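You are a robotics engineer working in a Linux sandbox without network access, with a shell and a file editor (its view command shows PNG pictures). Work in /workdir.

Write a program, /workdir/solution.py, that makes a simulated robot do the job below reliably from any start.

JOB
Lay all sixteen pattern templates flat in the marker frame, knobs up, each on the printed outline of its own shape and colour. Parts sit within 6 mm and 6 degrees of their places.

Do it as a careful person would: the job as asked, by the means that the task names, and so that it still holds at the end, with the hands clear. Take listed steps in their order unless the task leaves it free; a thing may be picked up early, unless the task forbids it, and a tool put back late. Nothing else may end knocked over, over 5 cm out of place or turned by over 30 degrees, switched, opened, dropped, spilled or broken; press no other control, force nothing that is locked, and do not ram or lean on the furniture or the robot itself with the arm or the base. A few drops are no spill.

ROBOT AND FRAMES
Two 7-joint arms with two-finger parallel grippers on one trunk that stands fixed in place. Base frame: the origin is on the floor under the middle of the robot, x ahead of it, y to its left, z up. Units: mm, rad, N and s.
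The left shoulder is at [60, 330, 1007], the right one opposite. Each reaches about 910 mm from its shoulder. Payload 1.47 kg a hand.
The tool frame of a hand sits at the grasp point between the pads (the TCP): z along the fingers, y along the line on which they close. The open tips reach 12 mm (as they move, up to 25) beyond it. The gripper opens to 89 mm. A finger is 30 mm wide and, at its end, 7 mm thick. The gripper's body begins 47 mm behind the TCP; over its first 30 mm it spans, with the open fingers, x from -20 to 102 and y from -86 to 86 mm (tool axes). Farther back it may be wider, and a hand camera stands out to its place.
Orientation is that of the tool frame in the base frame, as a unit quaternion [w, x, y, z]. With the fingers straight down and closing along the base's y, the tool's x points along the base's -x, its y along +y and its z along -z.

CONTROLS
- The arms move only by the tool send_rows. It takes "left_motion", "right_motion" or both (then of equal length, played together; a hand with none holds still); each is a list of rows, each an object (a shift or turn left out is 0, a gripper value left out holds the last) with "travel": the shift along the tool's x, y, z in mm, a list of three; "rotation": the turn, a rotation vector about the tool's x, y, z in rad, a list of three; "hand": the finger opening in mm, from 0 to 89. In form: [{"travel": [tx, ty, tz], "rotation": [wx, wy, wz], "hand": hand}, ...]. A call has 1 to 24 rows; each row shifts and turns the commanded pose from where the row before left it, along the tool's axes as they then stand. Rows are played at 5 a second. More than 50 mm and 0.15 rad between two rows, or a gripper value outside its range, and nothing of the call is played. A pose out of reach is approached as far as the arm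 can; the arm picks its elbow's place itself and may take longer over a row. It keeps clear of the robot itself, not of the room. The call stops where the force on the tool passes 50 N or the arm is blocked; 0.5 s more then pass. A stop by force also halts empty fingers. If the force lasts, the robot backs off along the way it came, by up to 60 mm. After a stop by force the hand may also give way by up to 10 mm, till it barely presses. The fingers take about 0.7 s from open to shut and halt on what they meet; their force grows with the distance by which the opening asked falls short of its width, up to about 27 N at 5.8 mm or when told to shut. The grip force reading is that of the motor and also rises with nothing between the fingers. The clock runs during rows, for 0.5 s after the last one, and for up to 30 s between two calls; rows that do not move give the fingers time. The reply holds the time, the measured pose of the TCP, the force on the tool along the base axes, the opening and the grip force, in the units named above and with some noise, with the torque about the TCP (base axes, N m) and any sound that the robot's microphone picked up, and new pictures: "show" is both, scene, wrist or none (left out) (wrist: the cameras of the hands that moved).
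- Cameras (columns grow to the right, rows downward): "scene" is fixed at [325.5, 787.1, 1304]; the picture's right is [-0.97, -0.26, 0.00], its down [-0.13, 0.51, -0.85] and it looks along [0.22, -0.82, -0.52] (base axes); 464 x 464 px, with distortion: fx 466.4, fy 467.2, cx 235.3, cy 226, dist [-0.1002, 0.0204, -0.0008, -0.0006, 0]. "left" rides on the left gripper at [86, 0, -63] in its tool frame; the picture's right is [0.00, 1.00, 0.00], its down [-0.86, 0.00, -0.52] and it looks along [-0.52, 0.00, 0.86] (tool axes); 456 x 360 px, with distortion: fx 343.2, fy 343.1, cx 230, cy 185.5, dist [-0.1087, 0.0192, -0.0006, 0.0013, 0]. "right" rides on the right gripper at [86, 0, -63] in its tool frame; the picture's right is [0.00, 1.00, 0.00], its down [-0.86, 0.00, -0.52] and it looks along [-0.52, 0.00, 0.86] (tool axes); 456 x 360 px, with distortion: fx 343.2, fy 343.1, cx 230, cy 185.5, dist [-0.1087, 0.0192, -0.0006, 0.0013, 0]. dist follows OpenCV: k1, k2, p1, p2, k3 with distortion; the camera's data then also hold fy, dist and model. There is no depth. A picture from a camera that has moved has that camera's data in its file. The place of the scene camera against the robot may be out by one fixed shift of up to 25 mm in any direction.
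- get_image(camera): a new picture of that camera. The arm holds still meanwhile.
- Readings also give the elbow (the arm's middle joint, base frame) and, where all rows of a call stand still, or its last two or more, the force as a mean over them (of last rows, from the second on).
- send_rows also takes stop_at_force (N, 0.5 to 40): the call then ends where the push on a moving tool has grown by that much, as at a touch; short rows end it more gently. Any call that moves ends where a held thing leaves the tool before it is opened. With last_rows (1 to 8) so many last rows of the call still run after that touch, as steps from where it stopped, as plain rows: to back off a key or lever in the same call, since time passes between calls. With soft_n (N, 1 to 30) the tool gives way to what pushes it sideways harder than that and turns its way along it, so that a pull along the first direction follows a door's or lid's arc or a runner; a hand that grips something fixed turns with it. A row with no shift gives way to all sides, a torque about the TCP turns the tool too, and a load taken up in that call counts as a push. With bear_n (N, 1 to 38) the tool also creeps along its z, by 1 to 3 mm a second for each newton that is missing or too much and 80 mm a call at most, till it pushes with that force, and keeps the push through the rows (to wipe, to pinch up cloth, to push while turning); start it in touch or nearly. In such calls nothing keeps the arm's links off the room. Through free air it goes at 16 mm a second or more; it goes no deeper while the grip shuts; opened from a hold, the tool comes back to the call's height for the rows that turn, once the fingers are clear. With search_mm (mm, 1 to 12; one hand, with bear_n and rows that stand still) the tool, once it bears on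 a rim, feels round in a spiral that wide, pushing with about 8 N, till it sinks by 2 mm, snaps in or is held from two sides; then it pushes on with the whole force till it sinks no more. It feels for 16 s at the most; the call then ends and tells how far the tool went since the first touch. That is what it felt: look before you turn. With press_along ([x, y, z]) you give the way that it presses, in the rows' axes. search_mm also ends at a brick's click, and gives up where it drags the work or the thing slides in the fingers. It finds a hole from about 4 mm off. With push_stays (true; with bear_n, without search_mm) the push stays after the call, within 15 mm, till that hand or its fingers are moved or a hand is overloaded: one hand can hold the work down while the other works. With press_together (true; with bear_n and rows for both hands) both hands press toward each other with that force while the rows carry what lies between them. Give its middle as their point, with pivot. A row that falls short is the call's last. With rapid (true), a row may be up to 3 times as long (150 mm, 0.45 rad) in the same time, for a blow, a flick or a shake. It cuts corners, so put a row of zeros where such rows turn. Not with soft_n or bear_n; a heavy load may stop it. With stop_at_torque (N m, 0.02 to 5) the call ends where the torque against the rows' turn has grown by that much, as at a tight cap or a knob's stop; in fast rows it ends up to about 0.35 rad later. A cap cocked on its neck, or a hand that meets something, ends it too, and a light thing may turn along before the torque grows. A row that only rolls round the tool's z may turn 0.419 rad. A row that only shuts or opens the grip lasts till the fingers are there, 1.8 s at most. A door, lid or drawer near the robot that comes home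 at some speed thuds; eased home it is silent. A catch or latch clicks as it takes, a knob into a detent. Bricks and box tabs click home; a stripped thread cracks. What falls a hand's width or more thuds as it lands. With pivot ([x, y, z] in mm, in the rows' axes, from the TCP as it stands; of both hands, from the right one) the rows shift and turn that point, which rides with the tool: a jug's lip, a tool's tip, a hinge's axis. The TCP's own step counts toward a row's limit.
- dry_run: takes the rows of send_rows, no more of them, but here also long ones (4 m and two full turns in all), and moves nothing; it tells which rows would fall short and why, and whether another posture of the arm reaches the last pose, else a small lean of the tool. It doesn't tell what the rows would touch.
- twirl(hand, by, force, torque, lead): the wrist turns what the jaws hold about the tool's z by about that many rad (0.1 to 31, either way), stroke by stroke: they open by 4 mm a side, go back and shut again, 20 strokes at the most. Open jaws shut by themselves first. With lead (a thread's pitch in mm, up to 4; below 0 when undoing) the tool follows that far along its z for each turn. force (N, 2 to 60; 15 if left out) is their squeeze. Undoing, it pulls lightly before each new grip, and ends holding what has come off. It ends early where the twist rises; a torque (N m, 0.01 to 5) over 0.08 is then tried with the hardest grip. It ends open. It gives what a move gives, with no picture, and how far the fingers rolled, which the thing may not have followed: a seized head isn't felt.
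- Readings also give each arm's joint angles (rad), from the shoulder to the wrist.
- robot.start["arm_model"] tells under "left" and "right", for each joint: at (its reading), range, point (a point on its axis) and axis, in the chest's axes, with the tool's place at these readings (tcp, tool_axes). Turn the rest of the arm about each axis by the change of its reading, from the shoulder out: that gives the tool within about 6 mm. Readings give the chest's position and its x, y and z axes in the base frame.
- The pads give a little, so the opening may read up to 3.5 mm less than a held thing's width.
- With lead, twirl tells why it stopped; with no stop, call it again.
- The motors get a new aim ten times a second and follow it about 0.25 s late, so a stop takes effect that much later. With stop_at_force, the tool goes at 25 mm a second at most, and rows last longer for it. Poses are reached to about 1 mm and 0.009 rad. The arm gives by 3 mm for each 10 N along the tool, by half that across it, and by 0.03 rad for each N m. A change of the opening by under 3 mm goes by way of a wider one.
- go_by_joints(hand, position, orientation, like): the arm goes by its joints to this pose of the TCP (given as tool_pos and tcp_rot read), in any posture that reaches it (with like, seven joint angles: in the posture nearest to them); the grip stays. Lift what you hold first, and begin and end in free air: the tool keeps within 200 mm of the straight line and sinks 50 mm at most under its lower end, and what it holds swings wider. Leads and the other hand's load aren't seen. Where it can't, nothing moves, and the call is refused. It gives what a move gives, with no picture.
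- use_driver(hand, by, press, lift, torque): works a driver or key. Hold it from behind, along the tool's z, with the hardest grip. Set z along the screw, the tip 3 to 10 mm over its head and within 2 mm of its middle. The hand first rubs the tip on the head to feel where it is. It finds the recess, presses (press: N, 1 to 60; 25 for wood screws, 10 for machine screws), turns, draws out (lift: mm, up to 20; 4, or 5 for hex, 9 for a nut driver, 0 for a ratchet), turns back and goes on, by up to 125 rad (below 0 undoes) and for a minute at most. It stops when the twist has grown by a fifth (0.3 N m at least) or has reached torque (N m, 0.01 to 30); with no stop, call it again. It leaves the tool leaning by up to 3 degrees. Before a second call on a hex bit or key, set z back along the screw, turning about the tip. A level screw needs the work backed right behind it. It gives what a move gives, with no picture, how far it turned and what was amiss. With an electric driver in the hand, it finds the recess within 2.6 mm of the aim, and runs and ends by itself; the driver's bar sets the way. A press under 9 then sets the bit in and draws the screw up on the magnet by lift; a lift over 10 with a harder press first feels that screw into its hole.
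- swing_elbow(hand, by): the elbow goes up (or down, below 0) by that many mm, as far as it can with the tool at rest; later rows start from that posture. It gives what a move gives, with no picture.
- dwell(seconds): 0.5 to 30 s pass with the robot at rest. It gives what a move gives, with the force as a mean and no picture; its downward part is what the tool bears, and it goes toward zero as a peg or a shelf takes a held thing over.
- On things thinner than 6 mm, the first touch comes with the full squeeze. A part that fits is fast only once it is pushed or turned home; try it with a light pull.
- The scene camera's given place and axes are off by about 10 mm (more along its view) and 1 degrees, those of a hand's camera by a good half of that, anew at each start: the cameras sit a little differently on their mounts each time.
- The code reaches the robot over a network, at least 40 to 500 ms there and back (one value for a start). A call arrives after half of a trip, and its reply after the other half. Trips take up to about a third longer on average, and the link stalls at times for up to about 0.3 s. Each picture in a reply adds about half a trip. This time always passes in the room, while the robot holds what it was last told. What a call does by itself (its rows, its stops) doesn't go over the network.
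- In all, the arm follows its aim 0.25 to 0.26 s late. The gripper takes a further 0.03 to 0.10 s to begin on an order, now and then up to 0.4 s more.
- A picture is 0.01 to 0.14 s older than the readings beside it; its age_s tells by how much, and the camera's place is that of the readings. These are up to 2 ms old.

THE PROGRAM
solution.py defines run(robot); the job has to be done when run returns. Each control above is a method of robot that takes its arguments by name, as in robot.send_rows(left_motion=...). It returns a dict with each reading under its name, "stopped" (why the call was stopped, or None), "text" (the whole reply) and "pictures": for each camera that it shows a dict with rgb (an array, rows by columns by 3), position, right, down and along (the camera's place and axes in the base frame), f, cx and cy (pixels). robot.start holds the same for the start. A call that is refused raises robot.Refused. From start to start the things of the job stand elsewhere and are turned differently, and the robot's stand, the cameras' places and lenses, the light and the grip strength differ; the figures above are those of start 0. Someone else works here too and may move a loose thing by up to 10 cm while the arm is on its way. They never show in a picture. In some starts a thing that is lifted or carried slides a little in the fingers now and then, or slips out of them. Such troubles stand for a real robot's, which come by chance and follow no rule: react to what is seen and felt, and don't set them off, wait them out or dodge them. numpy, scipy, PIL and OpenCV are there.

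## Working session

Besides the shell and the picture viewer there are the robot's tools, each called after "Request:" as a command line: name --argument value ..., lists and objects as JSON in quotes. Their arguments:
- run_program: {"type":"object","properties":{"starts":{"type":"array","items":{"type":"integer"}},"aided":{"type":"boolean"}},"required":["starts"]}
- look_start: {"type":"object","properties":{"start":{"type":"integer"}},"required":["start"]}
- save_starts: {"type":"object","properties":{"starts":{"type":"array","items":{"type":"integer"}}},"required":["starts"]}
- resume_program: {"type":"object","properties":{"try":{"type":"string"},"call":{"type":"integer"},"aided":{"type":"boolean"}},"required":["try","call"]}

Start 0 reads:
t: 0.0
left_tool_pos: [459.9, 52.3, 1015.9]
left_tcp_rot: [0.0, 0.0, 1.0, 0.0]
left_wrist_force: [-0.8, -0.1, -0.4]
left_wrist_torque: [0.03, -0.02, -0.02]
left_finger_gap: 88.9
left_gripper_force: 0.0
left_joint angles: [0.513, 0.031, 0.096, 1.862, -0.003, 1.248, -2.531]
left_elbow: [109.8, 293.8, 1299.3]
right_tool_pos: [382.9, -260.2, 1067.2]
right_tcp_rot: [0.0, 0.0, 1.0, 0.0]
right_wrist_force: [0.3, 0.0, 0.0]
right_wrist_torque: [0.02, -0.02, 0.02]
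right_finger_gap: 88.9
right_gripper_force: 0.0
right_joint angles: [1.271, -0.761, -0.719, 2.197, -0.471, 1.567, -2.433]
right_elbow: [39.7, -504.6, 1243.3]
chest position: [-0.1, -0.0, 1007.0]
chest axes: [[1.0, 0.0004, 0.0], [-0.0004, 1.0, 0.0], [0.0, 0.0, 1.0]]
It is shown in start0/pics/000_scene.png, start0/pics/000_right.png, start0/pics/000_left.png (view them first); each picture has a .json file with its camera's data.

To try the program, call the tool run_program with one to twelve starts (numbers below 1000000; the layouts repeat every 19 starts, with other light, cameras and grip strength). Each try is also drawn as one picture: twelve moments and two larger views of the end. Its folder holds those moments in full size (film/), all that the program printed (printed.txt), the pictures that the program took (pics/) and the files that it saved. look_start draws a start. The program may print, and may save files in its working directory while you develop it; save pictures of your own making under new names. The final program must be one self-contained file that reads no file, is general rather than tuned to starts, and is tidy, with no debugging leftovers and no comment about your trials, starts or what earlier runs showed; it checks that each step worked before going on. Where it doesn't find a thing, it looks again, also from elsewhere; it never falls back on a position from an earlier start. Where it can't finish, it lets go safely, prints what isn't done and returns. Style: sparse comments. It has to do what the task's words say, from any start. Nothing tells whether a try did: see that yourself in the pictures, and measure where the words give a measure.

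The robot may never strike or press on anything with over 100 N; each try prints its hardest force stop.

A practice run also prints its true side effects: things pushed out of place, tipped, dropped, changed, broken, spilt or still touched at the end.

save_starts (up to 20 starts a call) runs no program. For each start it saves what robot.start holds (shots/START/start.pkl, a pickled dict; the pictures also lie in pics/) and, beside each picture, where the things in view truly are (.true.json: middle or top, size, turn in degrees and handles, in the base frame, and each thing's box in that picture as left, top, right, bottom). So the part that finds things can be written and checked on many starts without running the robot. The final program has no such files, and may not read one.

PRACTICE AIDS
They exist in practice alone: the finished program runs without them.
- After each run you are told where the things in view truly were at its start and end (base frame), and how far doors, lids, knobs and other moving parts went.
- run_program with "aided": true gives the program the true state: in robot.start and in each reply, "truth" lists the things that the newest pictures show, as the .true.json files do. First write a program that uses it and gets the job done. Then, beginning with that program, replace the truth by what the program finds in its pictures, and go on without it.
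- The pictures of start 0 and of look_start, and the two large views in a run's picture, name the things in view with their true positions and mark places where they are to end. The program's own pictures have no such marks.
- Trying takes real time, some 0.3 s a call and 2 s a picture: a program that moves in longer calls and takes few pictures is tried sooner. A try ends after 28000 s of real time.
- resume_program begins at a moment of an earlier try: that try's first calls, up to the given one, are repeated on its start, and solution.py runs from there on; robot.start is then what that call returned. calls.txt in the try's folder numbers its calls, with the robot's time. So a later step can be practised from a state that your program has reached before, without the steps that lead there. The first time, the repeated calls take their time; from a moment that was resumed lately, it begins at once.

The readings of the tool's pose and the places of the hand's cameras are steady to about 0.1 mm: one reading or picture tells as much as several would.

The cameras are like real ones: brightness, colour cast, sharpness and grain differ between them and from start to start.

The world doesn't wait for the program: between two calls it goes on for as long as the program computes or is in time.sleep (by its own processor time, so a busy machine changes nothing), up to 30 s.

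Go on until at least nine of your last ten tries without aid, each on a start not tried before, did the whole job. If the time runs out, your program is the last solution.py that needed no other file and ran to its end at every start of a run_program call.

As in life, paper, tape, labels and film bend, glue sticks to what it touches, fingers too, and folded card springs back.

```bash
cd /workdir; ls -laR . | head -50; cat start0/pics/*.json; nproc; free -g; python3 -c "import cv2, scipy, numpy; print(cv2.__version__, scipy.__version__, numpy.__version__)"
```

```text
.:
total 16
drwxr-xr-x  4 agent agent 4096 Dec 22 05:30 .
drwxr-xr-x 22 root  root  4096 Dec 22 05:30 ..
drwxr-xr-x  2 agent agent 4096 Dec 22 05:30 pics
drwxr-xr-x  3 agent agent 4096 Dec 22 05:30 start0

./pics:
total 8
drwxr-xr-x 2 agent agent 4096 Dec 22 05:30 .
drwxr-xr-x 4 agent agent 4096 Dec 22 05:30 ..

./start0:
total 12
drwxr-xr-x 3 agent agent 4096 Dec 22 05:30 .
drwxr-xr-x 4 agent agent 4096 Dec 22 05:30 ..
drwxr-xr-x 2 agent agent 4096 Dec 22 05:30 pics

./start0/pics:
total 704
drwxr-xr-x 2 agent agent   4096 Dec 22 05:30 .
drwxr-xr-x 3 agent agent   4096 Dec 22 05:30 ..
-rw-r--r-- 1 agent agent    271 Jan  1  1970 000_left.json
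-rw-r--r-- 1 agent agent 201467 Jan  1  1970 000_left.png
-rw-r--r-- 1 agent agent    272 Jan  1  1970 000_right.json
-rw-r--r-- 1 agent agent 206083 Jan  1  1970 000_right.png
-rw-r--r-- 1 agent agent    277 Jan  1  1970 000_scene.json
-rw-r--r-- 1 agent agent 284367 Jan  1  1970 000_scene.png
{"position": [373.6, 51.5, 1079.3], "right": [-0.0009, 1.0, 0.0012], "down": [0.8556, 0.0001, 0.5175], "along": [0.5175, 0.0015, -0.8556], "f": 343.2, "cx": 230.0, "cy": 185.5, "fy": 343.1, "dist": [-0.1087, 0.0192, -0.0006, 0.0013, 0], "model": "radial", "age_s": 0.037}{"position": [296.9, -260.9, 1132.0], "right": [-0.0005, 1.0, 0.001], "down": [0.8553, -0.0001, 0.5181], "along": [0.5181, 0.001, -0.8553], "f": 343.2, "cx": 230.0, "cy": 185.5, "fy": 343.1, "dist": [-0.1087, 0.0192, -0.0006, 0.0013, 0], "model": "radial", "age_s": 0.042}{"position": [325.5, 787.1, 1304.0], "right": [-0.9663, -0.2575, 0.0], "down": [-0.1346, 0.5051, -0.8525], "along": [0.2195, -0.8238, -0.5227], "f": 466.4, "cx": 235.3, "cy": 226.0, "fy": 467.2, "dist": [-0.1002, 0.0204, -0.0008, -0.0006, 0], "model": "radial", "age_s": 0.033}2
               total        used        free      shared  buff/cache   available
Mem:               3           0           3           0           0           3
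Swap:              0           0           0
4.12.0 1.16.1 2.3.5
```

View /workdir/start0/pics/000_scene.png

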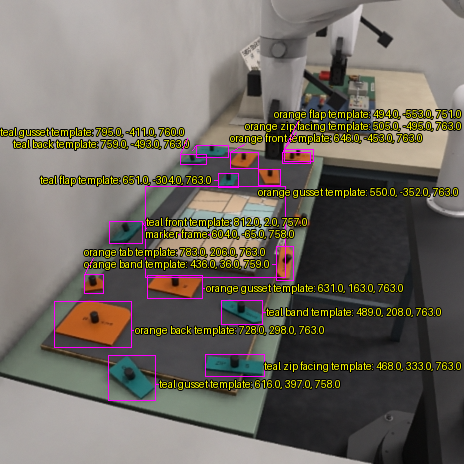

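View /workdir/start0/pics/000_left.png

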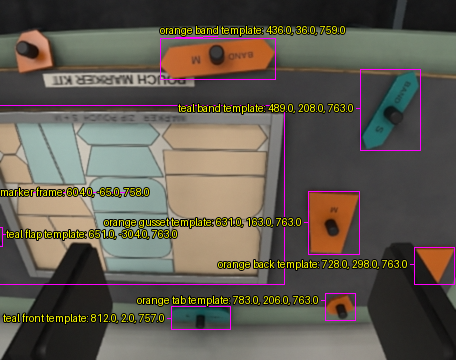

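View /workdir/start0/pics/000_right.png

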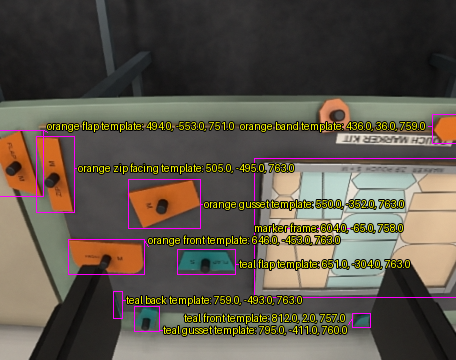

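Request:
save_starts --starts '[0,1,2,3,4,5,6,7,8,9,10,11,12,13,14,15,16,17,18]'

```text
shots/0: start.pkl, pics/000_scene.true.json, pics/000_right.true.json, pics/000_left.true.json
shots/1: start.pkl, pics/000_scene.true.json, pics/000_right.true.json, pics/000_left.true.json
shots/2: start.pkl, pics/000_scene.true.json, pics/000_right.true.json, pics/000_left.true.json
shots/3: start.pkl, pics/000_scene.true.json, pics/000_right.true.json, pics/000_left.true.json
shots/4: start.pkl, pics/000_scene.true.json, pics/000_right.true.json, pics/000_left.true.json
shots/5: start.pkl, pics/000_scene.true.json, pics/000_right.true.json, pics/000_left.true.json
shots/6: start.pkl, pics/000_scene.true.json, pics/000_right.true.json, pics/000_left.true.json
shots/7: start.pkl, pics/000_scene.true.json, pics/000_right.true.json, pics/000_left.true.json
shots/8: start.pkl, pics/000_scene.true.json, pics/000_right.true.json, pics/000_left.true.json
shots/9: start.pkl, pics/000_scene.true.json, pics/000_right.true.json, pics/000_left.true.json
shots/10: start.pkl, pics/000_scene.true.json, pics/000_right.true.json, pics/000_left.true.json
shots/11: start.pkl, pics/000_scene.true.json, pics/000_right.true.json, pics/000_left.true.json
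shots/12: start.pkl, pics/000_scene.true.json, pics/000_right.true.json, pics/000_left.true.json
shots/13: start.pkl, pics/000_scene.true.json, pics/000_right.true.json, pics/000_left.true.json
shots/14: start.pkl, pics/000_scene.true.json, pics/000_right.true.json, pics/000_left.true.json
shots/15: start.pkl, pics/000_scene.true.json, pics/000_right.true.json, pics/000_left.true.json
shots/16: start.pkl, pics/000_scene.true.json, pics/000_right.true.json, pics/000_left.true.json
shots/17: start.pkl, pics/000_scene.true.json, pics/000_right.true.json, pics/000_left.true.json
shots/18: start.pkl, pics/000_scene.true.json, pics/000_right.true.json, pics/000_left.true.json
```

Request:
look_start --start 1

```text
t: 0.0
left_tool_pos: [449.7, 109.5, 1002.4]
left_tcp_rot: [0.0, 0.0, 1.0, 0.0]
left_wrist_force: [-0.6, 0.3, -0.2]
left_wrist_torque: [0.01, -0.01, 0.01]
left_finger_gap: 88.7
left_gripper_force: 0.0
left_joint angles: [0.48, -0.094, 0.033, 2.042, 0.003, 1.192, -2.628]
left_elbow: [80.7, 315.5, 1302.4]
right_tool_pos: [461.6, -315.7, 1007.4]
right_tcp_rot: [0.0, 0.0, 1.0, 0.0]
right_wrist_force: [0.0, -1.3, -0.2]
right_wrist_torque: [-0.01, -0.01, 0.04]
right_finger_gap: 88.7
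right_gripper_force: 0.2
right_joint angles: [1.239, -0.536, -1.002, 2.162, -0.461, 1.316, -2.71]
right_elbow: [60.4, -461.8, 1275.0]
chest position: [0.0, -0.0, 1007.0]
chest axes: [[1.0, 0.0004, 0.0], [-0.0004, 1.0, 0.0], [0.0, 0.0, 1.0]]
pictures: runs/002_start1/pics/000_scene.png, runs/002_start1/pics/000_right.png, runs/002_start1/pics/000_left.png
```

```bash
cd /workdir; ls -R shots/0 runs; python3 -c "
import json,pickle
for c in ['scene','left','right']:
    d=json.load(open(f'shots/0/pics/000_{c}.true.json'))
    print(c, type(d))
    if isinstance(d,list):
        for x in d: print(x)
    else: print(json.dumps(d,indent=0)[:6000])
s=pickle.load(open('shots/0/start.pkl','rb'))
for k,v in s.items():
    if k!='pictures': print(k,':',v)
for c,p in s['pictures'].items():
    print(c,{k:(v if k!='rgb' else v.shape) for k,v in p.items()})
"
```

```text
runs:
002_start1

runs/002_start1:
pics

runs/002_start1/pics:
000_left.json
000_left.png
000_right.json
000_right.png
000_scene.json
000_scene.png

shots/0:
pics
start.pkl

shots/0/pics:
000_left.json
000_left.png
000_left.true.json
000_right.json
000_right.png
000_right.true.json
000_scene.json
000_scene.png
000_scene.true.json
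scene <class 'dict'>
{
"time_s": 0.0,
"things": [
{
"name": "marker frame",
"centre": [
604.0,
-65.0,
758.0
],
"size": [
325.0,
235.0,
13.0
],
"yaw": -91.0,
"tilt": 0,
"foot_top_z": [
752.0,
765.0
],
"box": [
145,
186,
285,
277
]
},
{
"name": "orange back template",
"centre": [
728.0,
298.0,
763.0
],
"size": [
109.0,
89.0,
23.0
],
"yaw": -1.0,
"tilt": 0,
"foot_top_z": [
752.0,
775.0
],
"box": [
54,
301,
131,
347
]
},
{
"name": "orange front template",
"centre": [
646.0,
-453.0,
763.0
],
"size": [
109.0,
59.0,
23.0
],
"yaw": 86.0,
"tilt": 0,
"foot_top_z": [
752.0,
775.0
],
"box": [
230,
152,
258,
168
]
},
{
"name": "orange zip facing template",
"centre": [
505.0,
-495.0,
763.0
],
"size": [
109.0,
29.0,
23.0
],
"yaw": 176.0,
"tilt": 0,
"foot_top_z": [
752.0,
775.0
],
"box": [
282,
152,
310,
163
]
},
{
"name": "orange band template",
"centre": [
436.0,
36.0,
759.0
],
"size": [
109.0,
29.0,
23.0
],
"yaw": -85.0,
"tilt": 27,
"foot_top_z": [
739.0,
778.0
],
"box": [
276,
246,
293,
280
]
},
{
"name": "teal zip facing template",
"centre": [
468.0,
333.0,
763.0
],
"size": [
89.0,
25.0,
23.0
],
"yaw": -173.0,
"tilt": 0,
"foot_top_z": [
752.0,
775.0
],
"box": [
205,
354,
264,
376
]
},
{
"name": "teal back template",
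"centre": [
759.0,
-493.0,
763.0
],
"size": [
89.0,
71.0,
23.0
],
"yaw": -179.0,
"tilt": 0,
"foot_top_z": [
752.0,
775.0
],
"box": [
196,
145,
228,
157
]
},
{
"name": "teal front template",
"centre": [
812.0,
2.0,
757.0
],
"size": [
89.0,
47.0,
23.0
],
"yaw": -93.0,
"tilt": 16,
"foot_top_z": [
740.0,
775.0
],
"box": [
109,
221,
142,
243
]
},
{
"name": "teal flap template",
"centre": [
651.0,
-304.0,
763.0
],
"size": [
89.0,
37.0,
23.0
],
"yaw": -91.0,
"tilt": 0,
"foot_top_z": [
752.0,
775.0
],
"box": [
218,
173,
238,
187
]
},
{
"name": "teal band template",
"centre": [
489.0,
208.0,
763.0
],
"size": [
89.0,
25.0,
23.0
],
"yaw": -21.0,
"tilt": 0,
"foot_top_z": [
752.0,
775.0
],
"box": [
221,
300,
262,
324
]
},
{
"name": "orange gusset template",
"centre": [
631.0,
163.0,
763.0
],
"size": [
59.0,
89.0,
23.0
],
"yaw": -94.0,
"tilt": 0,
"foot_top_z": [
752.0,
775.0
],
"box": [
147,
275,
202,
298
]
},
{
"name": "orange gusset template",
"centre": [
550.0,
-352.0,
763.0
],
"size": [
59.0,
89.0,
23.0
],
"yaw": 13.0,
"tilt": 0,
"foot_top_z": [
752.0,
775.0
],
"box": [
258,
169,
280,
185
]
},
{
"name": "orange flap template",
"centre": [
494.0,
-553.0,
751.0
],
"size": [
99.0,
44.0,
23.0
],
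"yaw": 0.0,
"tilt": 0,
"foot_top_z": [
740.0,
763.0
],
"box": [
284,
149,
313,
161
]
},
{
"name": "teal gusset template",
"centre": [
795.0,
-411.0,
760.0
],
"size": [
37.0,
74.0,
23.0
],
"yaw": 66.0,
"tilt": 13,
"foot_top_z": [
740.0,
781.0
],
"box": [
180,
154,
206,
164
]
},
{
"name": "teal gusset template",
"centre": [
616.0,
397.0,
758.0
],
"size": [
37.0,
74.0,
23.0
],
"yaw": 56.0,
"tilt": 16,
"foot_top_z": [
737.0,
778.0
],
"box": [
108,
355,
155,
400
]
},
{
"name": "orange tab template",
"centre": [
783.0,
206.0,
763.0
],
"size": [
35.0,
36.0,
23.0
],
"yaw": 28.0,
"tilt": 0,
"foot_top_z": [
752.0,
775.0
],
"box": [
84,
274,
103,
293
]
}
]
}
left <class 'dict'>
{
"time_s": 0.0,
"things": [
{
"name": "marker frame",
"centre": [
604.0,
-65.0,
758.0
],
"size": [
325.0,
235.0,
13.0
],
"yaw": -91.0,
"tilt": 0,
"foot_top_z": [
752.0,
765.0
],
"box": [
-11,
105,
284,
284
]
},
{
"name": "orange back template",
"centre": [
728.0,
298.0,
763.0
],
"size": [
109.0,
89.0,
23.0
],
"yaw": -1.0,
"tilt": 0,
"foot_top_z": [
752.0,
775.0
],
"box": [
414,
247,
454,
284
]
},
{
"name": "orange front template",
"centre": [
646.0,
-453.0,
763.0
],
"size": [
109.0,
59.0,
23.0
],
"yaw": 86.0,
"tilt": 0,
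"foot_top_z": [
752.0,
775.0
]
},
{
"name": "orange zip facing template",
"centre": [
505.0,
-495.0,
763.0
],
"size": [
109.0,
29.0,
23.0
],
"yaw": 176.0,
"tilt": 0,
"foot_top_z": [
752.0,
775.0
]
},
{
"name": "orange band template",
"centre": [
436.0,
36.0,
759.0
],
"size": [
109.0,
29.0,
23.0
],
"yaw": -85.0,
"tilt": 27,
"foot_top_z": [
739.0,
778.0
],
"box": [
160,
38,
275,
79
]
},
{
"name": "teal zip facing template",
"centre": [
468.0,
333.0,
763.0
],
"size": [
89.0,
25.0,
23.0
],
"yaw": -173.0,
"tilt": 0,
"foot_top_z": [
752.0,
775.0
]
},
{
"name": "teal back template",
"centre": [
759.0,
-493.0,
763.0
],
"size": [
89.0,
71.0,
23.0
],
"yaw": -179.0,
"tilt": 0,
"foot_top_z": [
752.0,
775.0
]
},
{
"name": "teal front template",
"centre": [
812.0,
2.0,
757.0
],
"size": [
89.0,
47.0,
23.0
],
"yaw": -93.0,
"tilt": 16,
"foot_top_z": [
740.0,
775.0
],
"box": [
171,
306,
230,
329
]
},
{
"name": "teal flap template",
"centre": [
651.0,
-304.0,
763.0
],
"size": [
89.0,
37.0,
23.0
],
"yaw": -91.0,
"tilt": 0,
"foot_top_z": [
752.0,
775.0
],
"box": [
-12,
227,
2,
246
]
},
{
"name": "teal band template",
"centre": [
489.0,
208.0,
763.0
],
"size": [
89.0,
25.0,
23.0
],
"yaw": -21.0,
"tilt": 0,
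"foot_top_z": [
752.0,
775.0
],
"box": [
360,
69,
420,
150
]
},
{
"name": "orange gusset template",
"centre": [
631.0,
163.0,
763.0
],
"size": [
59.0,
89.0,
23.0
],
"yaw": -94.0,
"tilt": 0,
"foot_top_z": [
752.0,
775.0
],
"box": [
308,
191,
359,
254
]
},
{
"name": "orange gusset template",
"centre": [
550.0,
-352.0,
763.0
],
"size": [
59.0,
89.0,
23.0
],
"yaw": 13.0,
"tilt": 0,
"foot_top_z": [
752.0,
775.0
]
},
{
"name": "orange flap template",
"centre": [
494.0,
-553.0,
751.0
],
"size": [
99.0,
44.0,
23.0
],
"yaw": 0.0,
"tilt": 0,
"foot_top_z": [
740.0,
763.0
]
},
{
"name": "teal gusset template",
"centre": [
795.0,
-411.0,
760.0
],
"size": [
37.0,
74.0,
23.0
],
"yaw": 66.0,
"tilt": 13,
"foot_top_z": [
740.0,
781.0
]
},
{
"name": "teal gusset template",
"centre": [
616.0,
397.0,
758.0
],
"size": [
37.0,
74.0,
23.0
],
"yaw": 56.0,
"tilt": 16,
"foot_top_z": [
737.0,
778.0
]
},
{
"name": "orange tab template",
"centre": [
783.0,
206.0,
763.0
],
"size": [
35.0,
36.0,
23.0
],
"yaw": 28.0,
"tilt": 0,
"foot_top_z": [
752.0,
775.0
],
"box": [
325,
293,
355,
320
]
}
]
}
right <class 'dict'>
{
"time_s": 0.0,
"things": [
{
"name": "marker frame",
"centre": [
604.0,
-65.0,
758.0
],
"size": [
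325.0,
235.0,
13.0
],
"yaw": -91.0,
"tilt": 0,
"foot_top_z": [
752.0,
765.0
],
"box": [
254,
158,
474,
297
]
},
{
"name": "orange back template",
"centre": [
728.0,
298.0,
763.0
],
"size": [
109.0,
89.0,
23.0
],
"yaw": -1.0,
"tilt": 0,
"foot_top_z": [
752.0,
775.0
]
},
{
"name": "orange front template",
"centre": [
646.0,
-453.0,
763.0
],
"size": [
109.0,
59.0,
23.0
],
"yaw": 86.0,
"tilt": 0,
"foot_top_z": [
752.0,
775.0
],
"box": [
68,
239,
144,
274
]
},
{
"name": "orange zip facing template",
"centre": [
505.0,
-495.0,
763.0
],
"size": [
109.0,
29.0,
23.0
],
"yaw": 176.0,
"tilt": 0,
"foot_top_z": [
752.0,
775.0
],
"box": [
36,
136,
74,
212
]
},
{
"name": "orange band template",
"centre": [
436.0,
36.0,
759.0
],
"size": [
109.0,
29.0,
23.0
],
"yaw": -85.0,
"tilt": 27,
"foot_top_z": [
739.0,
778.0
],
"box": [
432,
114,
474,
143
]
},
{
"name": "teal zip facing template",
"centre": [
468.0,
333.0,
763.0
],
"size": [
89.0,
25.0,
23.0
],
"yaw": -173.0,
"tilt": 0,
"foot_top_z": [
752.0,
775.0
]
},
{
"name": "teal back template",
"centre": [
759.0,
-493.0,
763.0
],
"size": [
89.0,
71.0,
23.0
],
"yaw": -179.0,
"tilt": 0,
"foot_top_z": [
752.0,
775.0
],
"box": [
113,
291,
122,
318
]
},
{
"name": "teal front template",
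"centre": [
812.0,
2.0,
757.0
],
"size": [
89.0,
47.0,
23.0
],
"yaw": -93.0,
"tilt": 16,
"foot_top_z": [
740.0,
775.0
],
"box": [
352,
313,
370,
327
]
},
{
"name": "teal flap template",
"centre": [
651.0,
-304.0,
763.0
],
"size": [
89.0,
37.0,
23.0
],
"yaw": -91.0,
"tilt": 0,
"foot_top_z": [
752.0,
775.0
],
"box": [
177,
249,
235,
274
]
},
{
"name": "teal band template",
"centre": [
489.0,
208.0,
763.0
],
"size": [
89.0,
25.0,
23.0
],
"yaw": -21.0,
"tilt": 0,
"foot_top_z": [
752.0,
775.0
]
},
{
"name": "orange gusset template",
"centre": [
631.0,
163.0,
763.0
],
"size": [
59.0,
89.0,
23.0
],
"yaw": -94.0,
"tilt": 0,
"foot_top_z": [
752.0,
775.0
]
},
{
"name": "orange gusset template",
"centre": [
550.0,
-352.0,
763.0
],
"size": [
59.0,
89.0,
23.0
],
"yaw": 13.0,
"tilt": 0,
"foot_top_z": [
752.0,
775.0
],
"box": [
128,
179,
200,
228
]
},
{
"name": "orange flap template",
"centre": [
494.0,
-553.0,
751.0
],
"size": [
99.0,
44.0,
23.0
],
"yaw": 0.0,
"tilt": 0,
"foot_top_z": [
740.0,
763.0
],
"box": [
-7,
130,
43,
196
]
},
{
"name": "teal gusset template",
"centre": [
795.0,
-411.0,
760.0
],
"size": [
37.0,
74.0,
23.0
],
"yaw": 66.0,
"tilt": 13,
"foot_top_z": [
740.0,
781.0
],
"box": [
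134,
306,
159,
331
]
},
{
"name": "teal gusset template",
"centre": [
616.0,
397.0,
758.0
],
"size": [
37.0,
74.0,
23.0
],
"yaw": 56.0,
"tilt": 16,
"foot_top_z": [
737.0,
778.0
]
},
{
"name": "orange tab template",
"centre": [
783.0,
206.0,
763.0
],
"size": [
35.0,
36.0,
23.0
],
"yaw": 28.0,
"tilt": 0,
"foot_top_z": [
752.0,
775.0
]
}
]
}
stopped : None
text : t: 0.0
left_tool_pos: [459.9, 52.3, 1015.9]
left_tcp_rot: [0.0, 0.0, 1.0, 0.0]
left_wrist_force: [-0.8, -0.1, -0.4]
left_wrist_torque: [0.03, -0.02, -0.02]
left_finger_gap: 88.9
left_gripper_force: 0.0
left_joint angles: [0.513, 0.031, 0.096, 1.862, -0.003, 1.248, -2.531]
left_elbow: [109.8, 293.8, 1299.3]
right_tool_pos: [382.9, -260.2, 1067.2]
right_tcp_rot: [0.0, 0.0, 1.0, 0.0]
right_wrist_force: [0.3, 0.0, 0.0]
right_wrist_torque: [0.02, -0.02, 0.02]
right_finger_gap: 88.9
right_gripper_force: 0.0
right_joint angles: [1.271, -0.761, -0.719, 2.197, -0.471, 1.567, -2.433]
right_elbow: [39.7, -504.6, 1243.3]
chest position: [-0.1, -0.0, 1007.0]
chest axes: [[1.0, 0.0004, 0.0], [-0.0004, 1.0, 0.0], [0.0, 0.0, 1.0]]
t : 0.0
left_tool_pos : [459.9, 52.3, 1015.9]
left_tcp_rot : [0.0, 0.0, 1.0, 0.0]
left_wrist_force : [-0.8, -0.1, -0.4]
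left_wrist_torque : [0.03, -0.02, -0.02]
left_finger_gap : 88.9
left_gripper_force : 0.0
left_joint angles : [0.513, 0.031, 0.096, 1.862, -0.003, 1.248, -2.531]
left_elbow : [109.8, 293.8, 1299.3]
right_tool_pos : [382.9, -260.2, 1067.2]
right_tcp_rot : [0.0, 0.0, 1.0, 0.0]
right_wrist_force : [0.3, 0.0, 0.0]
right_wrist_torque : [0.02, -0.02, 0.02]
right_finger_gap : 88.9
right_gripper_force : 0.0
right_joint angles : [1.271, -0.761, -0.719, 2.197, -0.471, 1.567, -2.433]
right_elbow : [39.7, -504.6, 1243.3]
chest position : [-0.1, -0.0, 1007.0]
chest axes : [[1.0, 0.0004, 0.0], [-0.0004, 1.0, 0.0], [0.0, 0.0, 1.0]]
arm_model : {'left': {'at': [0.51313, 0.03107, 0.09582, 1.86262, -0.00314, 1.24791, -2.53143], 'range': [[-3.05433, 3.05433], [-2.02458, 2.05949], [-3.05433, 3.05433], [-0.05236, 3.15905], [-3.05433, 3.05433], [-1.65806, 3.10669], [-3.05433, 3.05433]], 'point': [[60.0, 330.0, 0.0], [60.0, 330.0, 0.0], [67.9, 325.5, 292.9], [111.0, 295.5, 291.2], [397.5, 95.6, 256.0], [397.5, 95.6, 256.0], [459.8, 52.1, 159.0]], 'axis': [[0.0, 0.0, -1.0], [0.4909, 0.8712, 0.0], [-0.0271, 0.0153, -0.9995], [0.5719, 0.8203, -0.003], [-0.7774, 0.5431, 0.3173], [0.5727, 0.8197, 0.0], [0.0, 0.0, 1.0]], 'slides': [False, False, False, False, False, False, False], 'tcp': [459.8, 52.1, 9.2], 'tool_axes': [[-1.0, -0.0004, 0.0], [-0.0004, 1.0, 0.0], [0.0, 0.0, -1.0]]}, 'right': {'at': [1.27112, -0.76114, -0.71838, 2.19754, -0.47194, 1.56643, -2.43299], 'range': [[-3.05433, 3.05433], [-2.02458, 2.05949], [-3.05433, 3.05433], [-0.05236, 3.15905], [-3.05433, 3.05433], [-1.65806, 3.10669], [-3.05433, 3.05433]], 'point': [[60.0, -330.0, 0.0], [60.0, -330.0, 0.0], [0.3, -523.1, 212.1], [41.8, -506.0, 239.4], [324.9, -309.5, 307.1], [324.9, -309.5, 307.1], [382.7, -260.1, 210.1]], 'axis': [[0.0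, 0.0, 1.0], [-0.9554, 0.2953, 0.0], [-0.2037, -0.659, 0.724], [-0.5786, 0.6776, 0.454], [0.7591, 0.6509, -0.0041], [-0.651, 0.7591, -0.0007], [0.0006, -0.0003, -1.0]], 'slides': [False, False, False, False, False, False, False], 'tcp': [382.8, -260.1, 60.3], 'tool_axes': [[-1.0, -0.0003, -0.0006], [-0.0003, 1.0, -0.0003], [0.0006, -0.0003, -1.0]]}}
scene {'position': array([ 325.5,  787.1, 1304. ]), 'right': array([-0.9663, -0.2575,  0.    ]), 'down': array([-0.1346,  0.5051, -0.8525]), 'along': array([ 0.2195, -0.8238, -0.5227]), 'f': 466.4, 'cx': 235.3, 'cy': 226.0, 'fy': 467.2, 'dist': array([-0.1002,  0.0204, -0.0008, -0.0006,  0.    ]), 'model': 'radial', 'age_s': 0.033, 'rgb': (464, 464, 3)}
right {'position': array([ 296.9, -260.9, 1132. ]), 'right': array([-5.e-04,  1.e+00,  1.e-03]), 'down': array([ 8.553e-01, -1.000e-04,  5.181e-01]), 'along': array([ 0.5181,  0.001 , -0.8553]), 'f': 343.2, 'cx': 230.0, 'cy': 185.5, 'fy': 343.1, 'dist': array([-0.1087,  0.0192, -0.0006,  0.0013,  0.    ]), 'model': 'radial', 'age_s': 0.042, 'rgb': (360, 456, 3)}
left {'position': array([ 373.6,   51.5, 1079.3]), 'right': array([-9.0e-04,  1.0e+00,  1.2e-03]), 'down': array([8.556e-01, 1.000e-04, 5.175e-01]), 'along': array([ 0.5175,  0.0015, -0.8556]), 'f': 343.2, 'cx': 230.0, 'cy': 185.5, 'fy': 343.1, 'dist': array([-0.1087,  0.0192, -0.0006,  0.0013,  0.    ]), 'model': 'radial', 'age_s': 0.037, 'rgb': (360, 456, 3)}
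```

View /workdir/runs/002_start1/pics/000_scene.png

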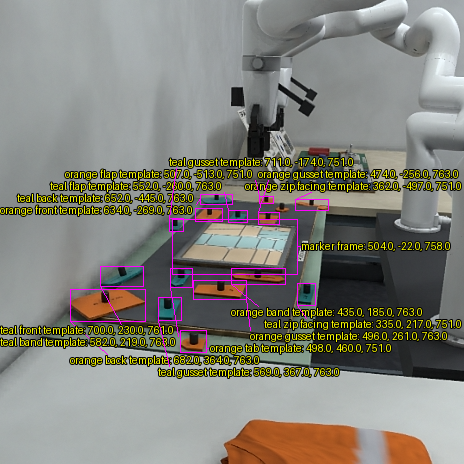

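View /workdir/runs/002_start1/pics/000_left.png

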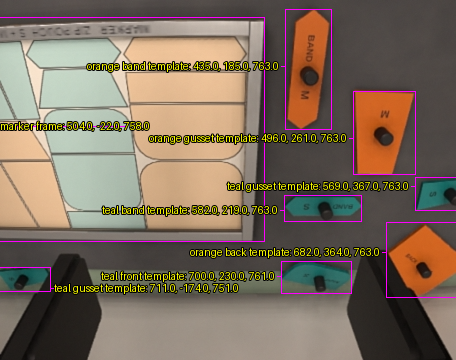

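```bash
cd /workdir; mkdir -p v; cat > mont.py <<'E'
import pickle,cv2,numpy as np,sys
for cam in ['left','right','scene']:
  ims=[pickle.load(open(f'shots/{i}/start.pkl','rb'))['pictures'][cam]['rgb'] for i in range(19)]
  print(cam,[i.shape for i in ims][:19])
  for k in range(0,19,9):
    sub=[im.copy() for im in ims[k:k+9]]
    H=max(i.shape[0] for i in ims);W=max(i.shape[1] for i in ims)
    out=np.zeros((3*H,3*W,3),np.uint8)
    for j,im in enumerate(sub):
      cv2.putText(im,str(k+j),(5,20),0,0.7,(255,255,0),2)
      out[(j//3)*H:(j//3)*H+im.shape[0],(j%3)*W:(j%3)*W+im.shape[1]]=im
    cv2.imwrite(f'v/m_{cam}_{k}.png',out[...,::-1])
E
python3 mont.py
```

```text
left [(360, 456, 3), (360, 456, 3), (360, 456, 3), (360, 456, 3), (360, 456, 3), (360, 456, 3), (360, 456, 3), (360, 456, 3), (360, 456, 3), (360, 456, 3), (360, 456, 3), (360, 456, 3), (360, 456, 3), (360, 456, 3), (360, 456, 3), (360, 456, 3), (360, 456, 3), (360, 456, 3), (360, 456, 3)]
right [(360, 456, 3), (360, 456, 3), (360, 456, 3), (360, 456, 3), (360, 456, 3), (360, 456, 3), (360, 456, 3), (360, 456, 3), (360, 456, 3), (360, 456, 3), (360, 456, 3), (360, 456, 3), (360, 456, 3), (360, 456, 3), (360, 456, 3), (360, 456, 3), (360, 456, 3), (360, 456, 3), (360, 456, 3)]
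scene [(464, 464, 3), (464, 464, 3), (464, 464, 3), (464, 464, 3), (464, 464, 3), (464, 464, 3), (464, 464, 3), (464, 464, 3), (464, 464, 3), (464, 464, 3), (464, 464, 3), (464, 464, 3), (464, 464, 3), (464, 464, 3), (464, 464, 3), (464, 464, 3), (464, 464, 3), (464, 464, 3), (464, 464, 3)]
```

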